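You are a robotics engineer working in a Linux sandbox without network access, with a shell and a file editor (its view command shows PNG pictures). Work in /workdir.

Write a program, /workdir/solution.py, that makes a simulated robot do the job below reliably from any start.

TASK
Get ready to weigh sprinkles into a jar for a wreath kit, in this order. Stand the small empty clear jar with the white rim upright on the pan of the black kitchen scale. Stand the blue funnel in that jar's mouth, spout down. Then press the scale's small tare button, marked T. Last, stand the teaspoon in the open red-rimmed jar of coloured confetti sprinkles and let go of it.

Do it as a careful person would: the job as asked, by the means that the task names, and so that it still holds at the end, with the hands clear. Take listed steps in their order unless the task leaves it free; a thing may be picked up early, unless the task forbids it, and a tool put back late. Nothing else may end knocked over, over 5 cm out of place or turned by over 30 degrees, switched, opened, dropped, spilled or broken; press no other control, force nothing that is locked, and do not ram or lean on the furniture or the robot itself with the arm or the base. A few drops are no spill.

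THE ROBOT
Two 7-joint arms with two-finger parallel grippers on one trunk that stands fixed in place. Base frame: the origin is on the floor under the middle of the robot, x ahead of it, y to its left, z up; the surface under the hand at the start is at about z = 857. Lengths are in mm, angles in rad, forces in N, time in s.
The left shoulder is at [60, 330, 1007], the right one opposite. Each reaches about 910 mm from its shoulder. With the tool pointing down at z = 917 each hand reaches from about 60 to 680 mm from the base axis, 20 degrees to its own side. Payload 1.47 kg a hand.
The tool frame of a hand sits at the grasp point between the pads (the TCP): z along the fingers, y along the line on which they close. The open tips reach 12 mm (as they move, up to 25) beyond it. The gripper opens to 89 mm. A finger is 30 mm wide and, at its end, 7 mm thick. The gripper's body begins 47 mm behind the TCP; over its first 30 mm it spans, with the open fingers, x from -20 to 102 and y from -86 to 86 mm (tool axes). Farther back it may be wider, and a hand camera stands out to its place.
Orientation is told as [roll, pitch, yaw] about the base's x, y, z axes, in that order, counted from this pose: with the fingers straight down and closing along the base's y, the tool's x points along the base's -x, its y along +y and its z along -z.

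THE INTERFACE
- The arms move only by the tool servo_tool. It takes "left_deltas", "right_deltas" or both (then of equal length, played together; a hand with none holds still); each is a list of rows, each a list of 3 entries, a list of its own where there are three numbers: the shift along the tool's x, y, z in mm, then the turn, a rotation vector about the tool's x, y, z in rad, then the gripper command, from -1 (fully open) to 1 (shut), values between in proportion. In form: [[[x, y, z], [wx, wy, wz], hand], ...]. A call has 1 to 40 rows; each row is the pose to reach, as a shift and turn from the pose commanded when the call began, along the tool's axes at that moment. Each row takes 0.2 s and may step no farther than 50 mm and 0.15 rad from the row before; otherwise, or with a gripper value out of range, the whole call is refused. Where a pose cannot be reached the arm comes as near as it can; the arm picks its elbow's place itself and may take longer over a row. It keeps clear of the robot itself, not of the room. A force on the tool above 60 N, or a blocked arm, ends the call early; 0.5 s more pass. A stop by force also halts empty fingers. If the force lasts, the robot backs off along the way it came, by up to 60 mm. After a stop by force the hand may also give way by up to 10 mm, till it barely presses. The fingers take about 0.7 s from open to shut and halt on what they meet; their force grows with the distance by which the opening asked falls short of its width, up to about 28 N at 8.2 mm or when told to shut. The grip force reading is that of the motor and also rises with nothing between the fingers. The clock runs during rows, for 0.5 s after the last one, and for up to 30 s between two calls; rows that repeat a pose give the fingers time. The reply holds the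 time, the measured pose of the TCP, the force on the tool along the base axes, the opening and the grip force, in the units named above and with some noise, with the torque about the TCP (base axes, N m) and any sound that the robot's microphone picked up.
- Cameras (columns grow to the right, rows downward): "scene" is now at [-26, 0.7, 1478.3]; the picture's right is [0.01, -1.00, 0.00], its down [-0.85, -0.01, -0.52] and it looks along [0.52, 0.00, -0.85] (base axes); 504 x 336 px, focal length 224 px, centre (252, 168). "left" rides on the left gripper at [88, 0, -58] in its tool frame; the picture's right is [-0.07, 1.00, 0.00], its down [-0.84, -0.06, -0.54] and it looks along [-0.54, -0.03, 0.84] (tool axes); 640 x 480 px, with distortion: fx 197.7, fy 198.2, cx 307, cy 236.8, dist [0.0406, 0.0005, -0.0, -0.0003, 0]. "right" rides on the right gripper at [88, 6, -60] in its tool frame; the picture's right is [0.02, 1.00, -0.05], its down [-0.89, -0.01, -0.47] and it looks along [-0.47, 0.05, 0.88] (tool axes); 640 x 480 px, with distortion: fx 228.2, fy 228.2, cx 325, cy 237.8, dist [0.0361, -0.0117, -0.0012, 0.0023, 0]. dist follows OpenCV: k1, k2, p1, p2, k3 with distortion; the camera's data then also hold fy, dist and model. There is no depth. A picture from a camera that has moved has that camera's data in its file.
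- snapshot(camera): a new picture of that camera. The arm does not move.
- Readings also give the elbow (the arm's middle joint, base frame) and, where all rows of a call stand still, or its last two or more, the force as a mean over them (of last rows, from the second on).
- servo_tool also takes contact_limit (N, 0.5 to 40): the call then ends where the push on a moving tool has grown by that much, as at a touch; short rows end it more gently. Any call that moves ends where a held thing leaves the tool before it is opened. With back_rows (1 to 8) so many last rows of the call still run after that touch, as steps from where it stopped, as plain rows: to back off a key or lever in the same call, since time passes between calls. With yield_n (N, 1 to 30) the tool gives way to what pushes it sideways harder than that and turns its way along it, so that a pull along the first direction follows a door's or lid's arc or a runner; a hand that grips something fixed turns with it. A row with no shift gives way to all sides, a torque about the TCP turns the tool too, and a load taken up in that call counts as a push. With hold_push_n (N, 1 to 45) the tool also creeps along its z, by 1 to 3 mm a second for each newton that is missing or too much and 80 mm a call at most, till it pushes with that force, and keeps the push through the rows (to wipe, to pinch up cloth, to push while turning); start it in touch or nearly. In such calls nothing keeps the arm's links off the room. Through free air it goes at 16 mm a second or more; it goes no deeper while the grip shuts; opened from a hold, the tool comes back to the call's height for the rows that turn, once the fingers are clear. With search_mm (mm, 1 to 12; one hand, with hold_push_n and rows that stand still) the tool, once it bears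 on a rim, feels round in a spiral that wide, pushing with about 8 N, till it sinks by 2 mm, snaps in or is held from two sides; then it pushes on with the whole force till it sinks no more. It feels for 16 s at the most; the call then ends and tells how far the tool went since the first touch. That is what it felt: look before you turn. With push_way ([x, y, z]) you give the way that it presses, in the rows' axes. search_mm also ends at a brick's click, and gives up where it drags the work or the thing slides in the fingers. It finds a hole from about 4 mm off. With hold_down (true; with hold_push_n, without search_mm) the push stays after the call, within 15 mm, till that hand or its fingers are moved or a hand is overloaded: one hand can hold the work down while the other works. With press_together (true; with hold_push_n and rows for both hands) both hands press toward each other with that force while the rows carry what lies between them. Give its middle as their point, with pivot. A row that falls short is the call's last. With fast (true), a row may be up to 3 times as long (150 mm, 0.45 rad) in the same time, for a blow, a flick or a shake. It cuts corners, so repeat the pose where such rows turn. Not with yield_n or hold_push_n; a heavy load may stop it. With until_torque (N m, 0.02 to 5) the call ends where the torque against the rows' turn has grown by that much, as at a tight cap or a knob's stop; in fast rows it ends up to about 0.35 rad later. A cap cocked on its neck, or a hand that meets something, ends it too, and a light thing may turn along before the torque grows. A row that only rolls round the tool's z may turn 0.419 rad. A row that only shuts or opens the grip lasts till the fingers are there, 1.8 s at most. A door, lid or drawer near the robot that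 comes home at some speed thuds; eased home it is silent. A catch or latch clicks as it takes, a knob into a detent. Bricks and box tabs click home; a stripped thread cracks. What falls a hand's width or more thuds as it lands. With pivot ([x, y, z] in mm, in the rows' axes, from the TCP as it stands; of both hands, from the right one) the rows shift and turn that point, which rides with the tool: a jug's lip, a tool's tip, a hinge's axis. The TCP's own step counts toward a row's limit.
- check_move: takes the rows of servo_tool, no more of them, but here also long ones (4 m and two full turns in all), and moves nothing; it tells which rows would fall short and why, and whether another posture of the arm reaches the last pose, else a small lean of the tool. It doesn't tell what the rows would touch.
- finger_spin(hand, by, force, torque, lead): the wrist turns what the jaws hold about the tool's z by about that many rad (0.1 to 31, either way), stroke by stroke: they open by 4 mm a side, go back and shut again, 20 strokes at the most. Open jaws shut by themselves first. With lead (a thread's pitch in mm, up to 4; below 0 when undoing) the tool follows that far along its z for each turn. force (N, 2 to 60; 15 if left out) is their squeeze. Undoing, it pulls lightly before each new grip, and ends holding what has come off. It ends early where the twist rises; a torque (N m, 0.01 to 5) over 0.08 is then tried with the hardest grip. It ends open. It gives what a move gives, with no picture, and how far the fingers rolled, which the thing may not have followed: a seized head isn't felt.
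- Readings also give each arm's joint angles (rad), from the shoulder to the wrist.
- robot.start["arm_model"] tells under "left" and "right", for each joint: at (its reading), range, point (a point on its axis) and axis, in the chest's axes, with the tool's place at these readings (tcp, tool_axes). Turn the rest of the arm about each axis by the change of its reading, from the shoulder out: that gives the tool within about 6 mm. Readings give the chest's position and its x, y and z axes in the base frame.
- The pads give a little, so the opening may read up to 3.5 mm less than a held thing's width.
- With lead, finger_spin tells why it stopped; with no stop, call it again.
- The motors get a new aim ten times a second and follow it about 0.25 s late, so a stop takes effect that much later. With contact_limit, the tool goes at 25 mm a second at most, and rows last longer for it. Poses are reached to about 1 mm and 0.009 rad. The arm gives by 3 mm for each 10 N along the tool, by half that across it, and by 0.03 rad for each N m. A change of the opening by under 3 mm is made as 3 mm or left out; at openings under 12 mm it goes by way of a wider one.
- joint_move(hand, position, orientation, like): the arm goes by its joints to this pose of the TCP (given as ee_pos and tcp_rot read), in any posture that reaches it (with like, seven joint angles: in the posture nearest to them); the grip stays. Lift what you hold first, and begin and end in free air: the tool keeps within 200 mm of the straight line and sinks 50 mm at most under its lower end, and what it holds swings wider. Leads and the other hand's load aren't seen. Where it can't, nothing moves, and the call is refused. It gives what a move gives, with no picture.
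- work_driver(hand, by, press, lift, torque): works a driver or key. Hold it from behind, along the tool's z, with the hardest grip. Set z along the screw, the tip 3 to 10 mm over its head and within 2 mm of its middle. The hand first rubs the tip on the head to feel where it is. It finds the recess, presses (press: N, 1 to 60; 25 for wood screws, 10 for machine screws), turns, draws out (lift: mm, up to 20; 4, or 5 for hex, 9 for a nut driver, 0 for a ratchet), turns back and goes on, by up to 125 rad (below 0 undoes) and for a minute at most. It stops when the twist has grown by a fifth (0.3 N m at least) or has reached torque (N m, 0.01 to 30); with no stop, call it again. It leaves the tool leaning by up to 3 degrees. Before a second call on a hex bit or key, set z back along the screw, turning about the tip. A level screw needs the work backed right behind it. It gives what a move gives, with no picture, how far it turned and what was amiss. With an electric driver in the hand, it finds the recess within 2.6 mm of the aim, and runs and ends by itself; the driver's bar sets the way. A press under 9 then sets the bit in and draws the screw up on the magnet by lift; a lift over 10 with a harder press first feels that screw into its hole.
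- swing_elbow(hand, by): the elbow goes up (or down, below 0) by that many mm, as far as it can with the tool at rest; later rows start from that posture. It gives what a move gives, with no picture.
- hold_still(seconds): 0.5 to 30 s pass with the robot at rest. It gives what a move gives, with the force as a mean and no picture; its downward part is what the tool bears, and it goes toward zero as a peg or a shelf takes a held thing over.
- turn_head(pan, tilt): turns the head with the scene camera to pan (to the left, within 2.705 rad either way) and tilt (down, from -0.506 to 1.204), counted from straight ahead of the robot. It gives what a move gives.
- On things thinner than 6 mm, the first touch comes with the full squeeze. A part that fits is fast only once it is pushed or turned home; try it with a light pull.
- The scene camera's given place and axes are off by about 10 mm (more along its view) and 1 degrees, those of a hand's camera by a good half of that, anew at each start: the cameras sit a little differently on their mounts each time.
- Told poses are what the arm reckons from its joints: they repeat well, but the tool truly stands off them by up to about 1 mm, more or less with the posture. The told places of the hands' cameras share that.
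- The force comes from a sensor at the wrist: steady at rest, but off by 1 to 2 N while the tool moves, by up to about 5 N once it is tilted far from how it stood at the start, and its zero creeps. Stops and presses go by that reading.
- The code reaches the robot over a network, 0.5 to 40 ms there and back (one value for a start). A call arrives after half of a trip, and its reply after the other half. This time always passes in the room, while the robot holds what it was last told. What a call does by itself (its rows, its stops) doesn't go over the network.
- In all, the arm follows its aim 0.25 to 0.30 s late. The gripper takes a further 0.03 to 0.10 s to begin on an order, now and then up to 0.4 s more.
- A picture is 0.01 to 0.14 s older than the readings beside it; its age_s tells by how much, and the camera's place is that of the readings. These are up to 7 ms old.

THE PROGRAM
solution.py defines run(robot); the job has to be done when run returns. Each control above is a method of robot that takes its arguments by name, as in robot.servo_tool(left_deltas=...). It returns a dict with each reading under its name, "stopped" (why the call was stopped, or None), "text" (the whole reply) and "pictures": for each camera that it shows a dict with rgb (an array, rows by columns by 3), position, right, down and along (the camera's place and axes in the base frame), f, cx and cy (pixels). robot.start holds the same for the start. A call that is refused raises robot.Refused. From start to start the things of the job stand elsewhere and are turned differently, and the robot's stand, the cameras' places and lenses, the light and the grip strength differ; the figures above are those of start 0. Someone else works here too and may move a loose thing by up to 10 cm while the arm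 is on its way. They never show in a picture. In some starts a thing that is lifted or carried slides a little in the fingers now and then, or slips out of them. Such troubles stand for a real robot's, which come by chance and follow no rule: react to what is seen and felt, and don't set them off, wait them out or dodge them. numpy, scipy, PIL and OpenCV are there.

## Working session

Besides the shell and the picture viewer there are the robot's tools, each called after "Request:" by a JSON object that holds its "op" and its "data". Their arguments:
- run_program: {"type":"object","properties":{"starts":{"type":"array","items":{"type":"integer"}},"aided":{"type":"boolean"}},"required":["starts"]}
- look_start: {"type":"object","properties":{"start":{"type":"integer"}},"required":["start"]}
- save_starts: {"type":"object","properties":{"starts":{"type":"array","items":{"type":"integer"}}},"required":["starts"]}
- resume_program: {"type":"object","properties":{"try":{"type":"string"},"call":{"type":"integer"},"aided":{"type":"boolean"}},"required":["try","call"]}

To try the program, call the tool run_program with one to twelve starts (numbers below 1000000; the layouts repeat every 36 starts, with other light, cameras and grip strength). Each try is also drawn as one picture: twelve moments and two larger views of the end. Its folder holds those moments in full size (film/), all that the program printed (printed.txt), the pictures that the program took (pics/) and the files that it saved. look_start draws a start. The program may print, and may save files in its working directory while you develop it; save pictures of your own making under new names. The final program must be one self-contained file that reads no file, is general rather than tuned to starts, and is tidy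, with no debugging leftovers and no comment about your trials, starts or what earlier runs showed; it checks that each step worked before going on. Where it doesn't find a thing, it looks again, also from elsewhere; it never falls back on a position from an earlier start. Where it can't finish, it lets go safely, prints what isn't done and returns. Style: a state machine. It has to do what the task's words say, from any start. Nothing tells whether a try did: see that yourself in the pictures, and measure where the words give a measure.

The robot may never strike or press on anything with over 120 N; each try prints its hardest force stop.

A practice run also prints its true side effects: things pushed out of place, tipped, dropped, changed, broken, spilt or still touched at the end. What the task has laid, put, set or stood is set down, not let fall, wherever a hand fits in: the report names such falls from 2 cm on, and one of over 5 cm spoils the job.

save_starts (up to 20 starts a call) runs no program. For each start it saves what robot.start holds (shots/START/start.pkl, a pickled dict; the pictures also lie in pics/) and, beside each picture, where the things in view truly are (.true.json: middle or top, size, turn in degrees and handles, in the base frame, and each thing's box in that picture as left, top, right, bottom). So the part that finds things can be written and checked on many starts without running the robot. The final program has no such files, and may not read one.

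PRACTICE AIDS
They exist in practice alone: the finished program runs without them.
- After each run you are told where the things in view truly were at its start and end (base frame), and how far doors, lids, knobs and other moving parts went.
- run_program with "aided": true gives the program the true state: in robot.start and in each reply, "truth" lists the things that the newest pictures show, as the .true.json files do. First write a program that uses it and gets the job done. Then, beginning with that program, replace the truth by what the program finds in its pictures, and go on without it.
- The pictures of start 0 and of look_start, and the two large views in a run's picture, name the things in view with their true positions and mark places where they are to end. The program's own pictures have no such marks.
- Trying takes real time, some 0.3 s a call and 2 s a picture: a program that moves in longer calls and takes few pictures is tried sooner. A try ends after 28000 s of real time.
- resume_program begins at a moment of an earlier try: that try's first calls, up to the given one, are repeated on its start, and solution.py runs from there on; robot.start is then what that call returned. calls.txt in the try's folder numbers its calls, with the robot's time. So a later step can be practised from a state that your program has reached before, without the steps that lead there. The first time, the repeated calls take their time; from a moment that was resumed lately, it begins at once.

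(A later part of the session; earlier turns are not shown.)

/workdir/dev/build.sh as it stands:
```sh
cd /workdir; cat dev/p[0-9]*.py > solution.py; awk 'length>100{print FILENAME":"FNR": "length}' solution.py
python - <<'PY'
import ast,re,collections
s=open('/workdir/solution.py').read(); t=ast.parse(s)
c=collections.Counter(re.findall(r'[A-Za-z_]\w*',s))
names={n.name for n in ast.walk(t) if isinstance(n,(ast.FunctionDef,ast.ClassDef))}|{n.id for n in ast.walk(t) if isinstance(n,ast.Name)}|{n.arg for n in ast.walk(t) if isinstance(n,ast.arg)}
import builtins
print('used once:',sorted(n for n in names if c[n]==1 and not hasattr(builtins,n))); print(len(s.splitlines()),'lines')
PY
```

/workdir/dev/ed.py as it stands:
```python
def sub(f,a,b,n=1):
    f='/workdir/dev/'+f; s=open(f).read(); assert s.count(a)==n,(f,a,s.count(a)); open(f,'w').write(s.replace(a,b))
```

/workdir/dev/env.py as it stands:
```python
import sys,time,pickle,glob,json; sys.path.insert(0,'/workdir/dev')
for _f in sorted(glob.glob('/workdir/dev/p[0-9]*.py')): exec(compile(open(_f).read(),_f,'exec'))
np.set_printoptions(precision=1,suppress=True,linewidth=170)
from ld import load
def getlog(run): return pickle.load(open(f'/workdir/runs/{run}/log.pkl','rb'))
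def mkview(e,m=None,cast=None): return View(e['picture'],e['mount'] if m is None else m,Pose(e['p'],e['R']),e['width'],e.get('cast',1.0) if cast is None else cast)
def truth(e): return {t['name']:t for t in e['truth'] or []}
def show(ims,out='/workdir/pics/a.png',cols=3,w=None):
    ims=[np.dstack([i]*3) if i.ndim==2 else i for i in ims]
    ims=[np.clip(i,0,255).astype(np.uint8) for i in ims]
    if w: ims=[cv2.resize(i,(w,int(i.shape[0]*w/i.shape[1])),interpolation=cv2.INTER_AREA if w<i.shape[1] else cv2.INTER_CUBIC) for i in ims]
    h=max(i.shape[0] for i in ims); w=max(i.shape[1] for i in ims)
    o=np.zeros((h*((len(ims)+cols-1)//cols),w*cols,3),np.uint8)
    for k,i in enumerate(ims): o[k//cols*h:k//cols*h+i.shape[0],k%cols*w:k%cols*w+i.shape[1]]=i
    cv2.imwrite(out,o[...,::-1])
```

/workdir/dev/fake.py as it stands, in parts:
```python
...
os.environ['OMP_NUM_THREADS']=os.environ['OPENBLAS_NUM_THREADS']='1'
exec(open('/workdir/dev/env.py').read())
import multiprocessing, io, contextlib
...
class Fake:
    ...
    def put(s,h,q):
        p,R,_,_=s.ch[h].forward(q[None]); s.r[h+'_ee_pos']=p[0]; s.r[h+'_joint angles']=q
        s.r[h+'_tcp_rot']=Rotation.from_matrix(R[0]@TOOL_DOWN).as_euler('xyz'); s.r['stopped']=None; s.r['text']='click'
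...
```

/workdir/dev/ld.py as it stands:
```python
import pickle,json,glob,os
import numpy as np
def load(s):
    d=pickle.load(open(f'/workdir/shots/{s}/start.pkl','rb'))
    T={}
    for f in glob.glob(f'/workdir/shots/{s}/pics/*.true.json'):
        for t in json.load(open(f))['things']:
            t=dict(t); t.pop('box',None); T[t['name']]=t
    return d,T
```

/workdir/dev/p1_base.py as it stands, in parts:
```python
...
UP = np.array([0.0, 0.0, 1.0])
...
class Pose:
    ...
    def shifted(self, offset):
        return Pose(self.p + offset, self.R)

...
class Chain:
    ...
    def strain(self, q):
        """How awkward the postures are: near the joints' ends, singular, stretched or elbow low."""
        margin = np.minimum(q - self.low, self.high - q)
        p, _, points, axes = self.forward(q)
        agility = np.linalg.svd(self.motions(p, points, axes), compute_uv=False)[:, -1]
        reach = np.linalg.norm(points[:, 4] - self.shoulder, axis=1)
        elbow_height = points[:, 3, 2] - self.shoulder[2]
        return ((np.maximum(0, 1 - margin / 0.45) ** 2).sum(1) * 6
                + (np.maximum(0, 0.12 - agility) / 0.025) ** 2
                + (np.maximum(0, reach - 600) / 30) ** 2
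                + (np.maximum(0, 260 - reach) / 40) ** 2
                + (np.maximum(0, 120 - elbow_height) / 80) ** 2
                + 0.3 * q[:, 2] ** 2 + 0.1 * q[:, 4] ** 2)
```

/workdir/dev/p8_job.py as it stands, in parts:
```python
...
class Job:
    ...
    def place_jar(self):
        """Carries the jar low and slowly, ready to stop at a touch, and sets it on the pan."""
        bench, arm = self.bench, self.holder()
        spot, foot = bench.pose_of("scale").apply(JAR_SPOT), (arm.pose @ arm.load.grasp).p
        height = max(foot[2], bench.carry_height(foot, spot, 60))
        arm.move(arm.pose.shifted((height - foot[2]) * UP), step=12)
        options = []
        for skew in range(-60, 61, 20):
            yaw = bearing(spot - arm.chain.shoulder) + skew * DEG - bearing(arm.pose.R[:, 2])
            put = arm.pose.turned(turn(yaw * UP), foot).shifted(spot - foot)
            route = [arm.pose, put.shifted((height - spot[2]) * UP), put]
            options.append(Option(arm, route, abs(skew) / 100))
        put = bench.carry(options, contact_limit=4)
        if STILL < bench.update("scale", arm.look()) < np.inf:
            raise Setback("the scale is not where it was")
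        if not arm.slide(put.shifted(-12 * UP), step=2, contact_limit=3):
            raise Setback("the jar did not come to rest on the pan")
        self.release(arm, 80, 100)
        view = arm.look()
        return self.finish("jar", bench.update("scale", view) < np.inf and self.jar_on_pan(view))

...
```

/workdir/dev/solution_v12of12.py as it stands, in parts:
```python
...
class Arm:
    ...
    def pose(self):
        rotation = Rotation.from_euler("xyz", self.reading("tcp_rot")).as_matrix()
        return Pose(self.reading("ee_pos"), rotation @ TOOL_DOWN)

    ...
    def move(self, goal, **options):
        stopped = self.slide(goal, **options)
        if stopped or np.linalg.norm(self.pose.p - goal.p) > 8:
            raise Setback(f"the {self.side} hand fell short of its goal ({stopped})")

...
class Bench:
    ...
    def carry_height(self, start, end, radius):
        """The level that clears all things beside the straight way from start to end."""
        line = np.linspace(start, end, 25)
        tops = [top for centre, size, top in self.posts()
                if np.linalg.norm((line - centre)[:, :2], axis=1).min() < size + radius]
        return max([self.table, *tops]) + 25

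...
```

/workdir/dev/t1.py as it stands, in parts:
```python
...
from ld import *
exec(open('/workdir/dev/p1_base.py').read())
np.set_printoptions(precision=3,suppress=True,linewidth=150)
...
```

```bash
cd /workdir/dev && cat > /tmp/e.py <<'E'
from ed import sub
sub('p1_base.py','(np.maximum(0, 0.12 - agility) / 0.025) ** 2','(np.maximum(0, 0.14 - agility) / 0.03) ** 2 * (reach < 580)')
E
PYTHONPATH=. python /tmp/e.py; python fake.py "[12,16,22,23,31,32,73,87,93,96,106,153,161,174]" all | cut -c1-70
```

```text
12 ok (5, 'take_jar') {'take_spoon': 6.8} sca[550 -59]68 jar[518 106]8
SIG 12 (0.028, 'take_spoon')
16 ok (5, 'take_jar') {'tare': 5.1} sca[ 652 -112]59 jar[576  76]-16 f
23 ok (7, 'take_spoon') {} sca[ 612 -116]46 jar[500 234]-53 fun[ 256 -
SIG 23 (0.047, 'take_spoon')
22 ok (7, 'take_jar') {} sca[ 626 -157]37 jar[569 344]140 fun[ 253 -46
31 ok (5, 'take_jar') {} sca[ 641 -222]-118 jar[597 244]14 fun[ 225 -4
SIG 31 (0.062, 'place_funnel')
32 ok (7, 'take_jar') {} sca[ 592 -159]55 jar[480  57]-141 fun[ 400 -4
SIG 32 (0.065, 'take_spoon')
73 ok (5, 'take_jar') {} sca[ 583 -178]97 jar[735  52]12 fun[ 390 -421
87 ok (5, 'take_jar') {} sca[594 -90]62 jar[599 139]68 fun[ 325 -289]-
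93 ok (1, 'tare') {} sca[ 645 -191]69 jar[721 -20]70 fun[ 379 -382]-12
96 ok (5, 'take_spoon') {} sca[ 599 -157]56 jar[620 237]163 fun[ 217 -
106 ok (3, 'take_spoon') {} sca[ 652 -227]44 jar[595 365]50 fun[ 281 -
153 ok (5, 'take_jar') {} sca[ 645 -134]40 jar[701 120]-18 fun[ 294 -2
161 ok (7, 'take_jar') {} sca[ 580 -101]86 jar[540 206]62 fun[ 377 -39
174 ok (7, 'take_jar') {} sca[ 627 -196]54 jar[485 228]-102 fun[ 363 -
14 of 14
```

```bash
cd /workdir/dev && cat > /tmp/e.py <<'E'
from ed import sub
sub('p1_base.py','(np.maximum(0, 0.14 - agility) / 0.03) ** 2 * (reach < 580)','(np.maximum(0, 0.13 - agility) / 0.025) ** 2')
sub('p8_job.py','''        height = max(foot[2], bench.carry_height(foot, spot, 60))
        arm.move(arm.pose.shifted((height - foot[2]) * UP), step=12)
        options = []
''','''        lift = max(0, bench.carry_height(foot, spot, 60) - foot[2])
        arm.move(arm.pose.shifted(lift * UP), step=12)
        foot, options = (arm.pose @ arm.load.grasp).p, []
''')
sub('p8_job.py','route = [arm.pose, put.shifted((height - spot[2]) * UP), put]','route = [arm.pose, put.shifted((foot[2] - spot[2]) * UP), put]')
E
PYTHONPATH=. python /tmp/e.py; sh build.sh; cp solution_v12of12.py ../solution.py; grep -n "def place_jar" -A22 p8_job.py; time python fake.py "range(0,200)" > /tmp/after.txt; cut -c1-150 /tmp/after.txt
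```

```text
used once: ['__matmul__', 'give_up', 'hand_over', 'place_funnel', 'place_jar', 'place_spoon', 'recover', 'review', 'right_jar', 'survey', 'take_funnel', 'take_jar', 'take_spoon', 'take_tipped_jar']
1831 lines
297:    def place_jar(self):
298-        """Carries the jar low and slowly, ready to stop at a touch, and sets it on the pan."""
299-        bench, arm = self.bench, self.holder()
300-        spot, foot = bench.pose_of("scale").apply(JAR_SPOT), (arm.pose @ arm.load.grasp).p
301-        lift = max(0, bench.carry_height(foot, spot, 60) - foot[2])
302-        arm.move(arm.pose.shifted(lift * UP), step=12)
303-        foot, options = (arm.pose @ arm.load.grasp).p, []
304-        for skew in range(-60, 61, 20):
305-            yaw = bearing(spot - arm.chain.shoulder) + skew * DEG - bearing(arm.pose.R[:, 2])
306-            put = arm.pose.turned(turn(yaw * UP), foot).shifted(spot - foot)
307-            route = [arm.pose, put.shifted((foot[2] - spot[2]) * UP), put]
308-            options.append(Option(arm, route, abs(skew) / 100))
309-        put = bench.carry(options, contact_limit=4)
310-        if STILL < bench.update("scale", arm.look()) < np.inf:
311-            raise Setback("the scale is not where it was")
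312-        if not arm.slide(put.shifted(-12 * UP), step=2, contact_limit=3):
313-            raise Setback("the jar did not come to rest on the pan")
314-        self.release(arm, 80, 100)
315-        view = arm.look()
316-        return self.finish("jar", bench.update("scale", view) < np.inf and self.jar_on_pan(view))
317-
318-    def take_funnel(self):
319-        """Takes the funnel by its spout, or by its rim if it lies with its mouth in reach."""
81 ok (5, 'take_jar') {'take_spoon': 9.5} sca[ 575 -195]-32 jar[634 146]-179 fun[ 310 -451]100 spo[233 227]-102 spr[322 475]119 5s
93 ok (1, 'tare') {'tare': 5.5} sca[ 645 -191]69 jar[721 -20]70 fun[ 379 -382]-12 spo[407  96]113 spr[258 193]61 5s
132 ok (5, 'take_jar') {'take_spoon': 11.8} sca[534 -86]-92 jar[708 311]-140 fun[ 325 -113]-11 spo[278 254]-12 spr[271 473]-145 5s
141 ok (7, 'take_jar') {'swing': 9} sca[618 -50]1 jar[518 186]-144 fun[ 293 -372]-168 spo[368 156]145 spr[240 391]-139 5s
199 ok (7, 'take_jar') {'take_spoon': 10.5} sca[ 609 -122]27 jar[506 190]-1 fun[ 267 -462]127 spo[280 244]-28 spr[261 465]-60 4s
200 of 200
real	7m45.274s
user	15m21.963s
sys	0m2.280s
```

```bash
cd /workdir/dev && python fake.py "range(0,100)" tipped | grep -E "SIG| of |\(-[0-9][0-9]" | grep -v "short of" | cut -c1-100; python fake.py "range(0,60)" lying | grep -E "FAIL|SIG| of |\(-[0-9]" | cut -c1-100; sh build.sh
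```

```text
SIG 1 (0.038, 'right_jar')
SIG 14 (0.0, 'right_jar')
SIG 18 (0.031, 'right_jar')
SIG 22 (0.003, 'take_jar')
SIG 32 (0.044, 'take_tipped_jar')
SIG 36 (0.059, 'right_jar')
SIG 37 (0.05, 'take_tipped_jar')
SIG 50 (0.051, 'right_jar')
SIG 54 (0.004, 'right_jar')
SIG 55 (0.003, 'right_jar')
SIG 67 (0.077, 'take_tipped_jar')
SIG 66 (0.027, 'right_jar')
SIG 74 (0.053, 'right_jar')
SIG 95 (0.026, 'right_jar')
SIG 96 (0.057, 'take_tipped_jar')
95 of 100
12 FAIL take_spoon no clear way to do the step is in reach (7, 'take_jar') {'take_spoon': inf} sca[5
48 FAIL place_jar no clear way to do the step is in reach (10, 'take_jar') {'place_jar': inf} sca[ 5
58 of 60
used once: ['__matmul__', 'give_up', 'hand_over', 'place_funnel', 'place_jar', 'place_spoon', 'recover', 'review', 'right_jar', 'survey', 'take_funnel', 'take_jar', 'take_spoon', 'take_tipped_jar']
1831 lines
```

Request:
{"op": "run_program", "data": {"starts": [13012,16015]}}

```text
start 13012: the program ran to its end; ended at 288 s after 170 calls; force stops 0; side effects: none; picture: runs/045_start13012/film.png
truly, at the start (base frame, mm): empty kit jar middle [576.0, 3.0, 896.0], turned 144.0 degrees; kitchen scale pan top [571.0, -167.0, 884.0], turned 165.0 degrees; funnel middle [359.0, -323.0, 927.0], turned 171.0 degrees; kitchen scale tare button middle [545.0, -53.0, 886.0], slid to -0.0 (shut 0.0, open 2.0); teaspoon middle [305.0, 16.0, 872.0], turned -82.0 degrees; confetti sprinkles jar middle [231.0, 117.0, 894.0], turned 176.0 degrees; kitchen scale middle [576.0, -150.0, 875.0], turned 165.0 degrees
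truly, at the end (base frame, mm): empty kit jar middle [577.0, -179.0, 914.0], turned 97.0 degrees; kitchen scale pan top [571.0, -167.0, 884.0], turned 165.0 degrees; funnel middle [581.0, -170.0, 951.0], turned 62.0 degrees; kitchen scale tare button middle [545.0, -53.0, 886.0], slid to -0.0 (shut 0.0, open 2.0); teaspoon middle [224.0, 141.0, 930.0], turned -79.0 degrees; confetti sprinkles jar middle [231.0, 118.0, 894.0], turned 176.0 degrees; left mouse button middle [597.0, 551.0, 891.0], slid to -0.0 (shut 0.0, open 1.0); right mouse button middle [592.0, 579.0, 891.0], slid to -0.0 (shut 0.0, open 1.0); computer mouse middle [622.0, 570.0, 885.0], turned -80.0 degrees; wire clip jaw middle [648.0, 480.0, 877.0], turned to -0.0 degrees (shut 0.0, open 30.0); wire clip middle [646.0, 502.0, 872.0], turned 77.0 degrees; wire clip middle [656.0, 482.0, 878.0], turned -98.0 degrees; red hat mesh square middle [649.0, -397.0, 892.0], its own corners [[513.0, -368.0, 928.0], [523.0, -448.0, 943.0], [784.0, -421.0, 945.0], [773.0, -335.0, 928.0]], 54% lying open; wire clip jaw middle [655.0, 504.0, 872.0], turned to -0.0 degrees (shut 0.0, open 30.0); blue tub lid middle [530.0, 817.0, 923.0], turned -78.0 degrees; wire clip middle [667.0, 523.0, 872.0], turned 80.0 degrees
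truly, parts that move: kitchen scale tare button slides from 0 (shut) to 2 (open) mm: -0 at the start, -0 to 2 on the way, -0 at the end; scroll wheel turns from 0 (shut) to 360 (open) degrees: 0 at the start, 0 to 0 on the way, 0 at the end; left mouse button slides from 0 (shut) to 1 (open) mm: -0 at the start, -0 to -0 on the way, -0 at the end; right mouse button slides from 0 (shut) to 1 (open) mm: -0 at the start, -0 to -0 on the way, -0 at the end; wire clip jaw turns from 0 (shut) to 30 (open) degrees: -0 at the start, -0 to -0 on the way, -0 at the end; wire clip jaw turns from 0 (shut) to 30 (open) degrees: -0 at the start, -0 to -0 on the way, -0 at the end; wire clip jaw turns from 0 (shut) to 30 (open) degrees: -0 at the start, -0 to -0 on the way, -0 at the end; wire clip jaw turns from 0 (shut) to 30 (open) degrees: -0 at the start, -0 to -0 on the way, -0 at the end

start 16015: the program ran to its end; ended at 307 s after 180 calls; force stops 0; side effects: none; picture: runs/045_start16015/film.png
truly, at the start (base frame, mm): empty kit jar middle [502.0, 94.0, 890.0], turned -43.0 degrees; kitchen scale pan top [555.0, -170.0, 878.0], turned -164.0 degrees; funnel middle [336.0, -225.0, 921.0], turned -72.0 degrees; kitchen scale tare button middle [473.0, -86.0, 879.0], slid to -0.0 (shut 0.0, open 2.0); teaspoon middle [365.0, -7.0, 865.0], turned -43.0 degrees; confetti sprinkles jar middle [225.0, 67.0, 888.0], turned 23.0 degrees; kitchen scale middle [550.0, -153.0, 869.0], turned -164.0 degrees
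truly, at the end (base frame, mm): empty kit jar middle [568.0, -179.0, 908.0], turned -60.0 degrees; kitchen scale pan top [555.0, -170.0, 878.0], turned -164.0 degrees; funnel middle [568.0, -189.0, 945.0], turned -93.0 degrees; kitchen scale tare button middle [473.0, -86.0, 879.0], slid to -0.0 (shut 0.0, open 2.0); teaspoon middle [205.0, 84.0, 926.0], turned -37.0 degrees; confetti sprinkles jar middle [225.0, 67.0, 888.0], turned 23.0 degrees; scroll wheel middle [581.0, 547.0, 881.0], turned to 0.0 degrees (shut 0.0, open 360.0); left mouse button middle [589.0, 534.0, 884.0], slid to -0.0 (shut 0.0, open 1.0); right mouse button middle [584.0, 562.0, 884.0], slid to -0.0 (shut 0.0, open 1.0); red hat mesh square middle [610.0, -415.0, 885.0], its own corners [[476.0, -382.0, 921.0], [483.0, -462.0, 936.0], [745.0, -444.0, 939.0], [737.0, -357.0, 922.0]], 54% lying open; computer mouse middle [615.0, 552.0, 879.0], turned -82.0 degrees; wire clip middle [646.0, 463.0, 872.0], turned -100.0 degrees; mesh square middle [658.0, -588.0, 885.0], its own corners [[522.0, -564.0, 921.0], [535.0, -644.0, 936.0], [794.0, -608.0, 939.0], [780.0, -522.0, 922.0]], 54% lying open; wooden dowel middle [654.0, 601.0, 876.0], turned 157.0 degrees; snowflake sprinkles tub middle [530.0, 802.0, 888.0], turned -80.0 degrees
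truly, parts that move: kitchen scale tare button slides from 0 (shut) to 2 (open) mm: -0 at the start, -0 to 1.7 on the way, -0 at the end; scroll wheel turns from 0 (shut) to 360 (open) degrees: 0 at the start, 0 to 0 on the way, 0 at the end; left mouse button slides from 0 (shut) to 1 (open) mm: -0 at the start, -0 to -0 on the way, -0 at the end; right mouse button slides from 0 (shut) to 1 (open) mm: -0 at the start, -0 to -0 on the way, -0 at the end; wire clip jaw turns from 0 (shut) to 30 (open) degrees: -0 at the start, -0 to -0 on the way, -0 at the end; wire clip jaw turns from 0 (shut) to 30 (open) degrees: -0 at the start, -0 to -0 on the way, -0 at the end; wire clip jaw turns from 0 (shut) to 30 (open) degrees: -0 at the start, -0 to -0 on the way, -0 at the end
HAND_OVER: the funnel slipped from the right hand
```

```bash
cd /workdir/dev && head -7 env.py | cut -c1-200; python fake.py "[12,48]" lying | cut -c1-230; sed "s#^exec(open('/workdir/dev/env.py').read())#&\nexec(open('/workdir/dev/solution_v12of12.py').read())#" fake.py > /tmp/fake_old.py; python /tmp/fake_old.py "[12,48]" lying | cut -c1-100
```

```text
import sys,time,pickle,glob,json; sys.path.insert(0,'/workdir/dev')
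for _f in sorted(glob.glob('/workdir/dev/p[0-9]*.py')): exec(compile(open(_f).read(),_f,'exec'))
np.set_printoptions(precision=1,suppress=True,linewidth=170)
from ld import load
def getlog(run): return pickle.load(open(f'/workdir/runs/{run}/log.pkl','rb'))
def mkview(e,m=None,cast=None): return View(e['picture'],e['mount'] if m is None else m,Pose(e['p'],e['R']),e['width'],e.get('cast',1.0) if cast is None else cast)
def truth(e): return {t['name']:t for t in e['truth'] or []}
48 FAIL place_jar no clear way to do the step is in reach (10, 'take_jar') {'place_jar': inf} sca[ 557 -231]-86 jar[644 154]137 fun[565  33]-52 spo[271   6]-17 spr[238 222]102 1s
12 FAIL take_spoon no clear way to do the step is in reach (7, 'take_jar') {'take_spoon': inf} sca[550 -59]68 jar[518 106]83 fun[403  60]163 spo[ 383 -128]-165 spr[246 123]150 5s
0 of 2
48 FAIL place_jar no clear way to do the step is in reach (10, 'take_jar') {'place_jar': inf} sca[ 5
12 FAIL take_spoon no clear way to do the step is in reach (7, 'take_jar') {'take_spoon': inf} sca[5
0 of 2
```

```bash
cd /workdir && cat dev/p[0-9]*.py | cmp - solution.py && cp solution.py dev/solution_final_candidate.py
```

```text
(no output)
```

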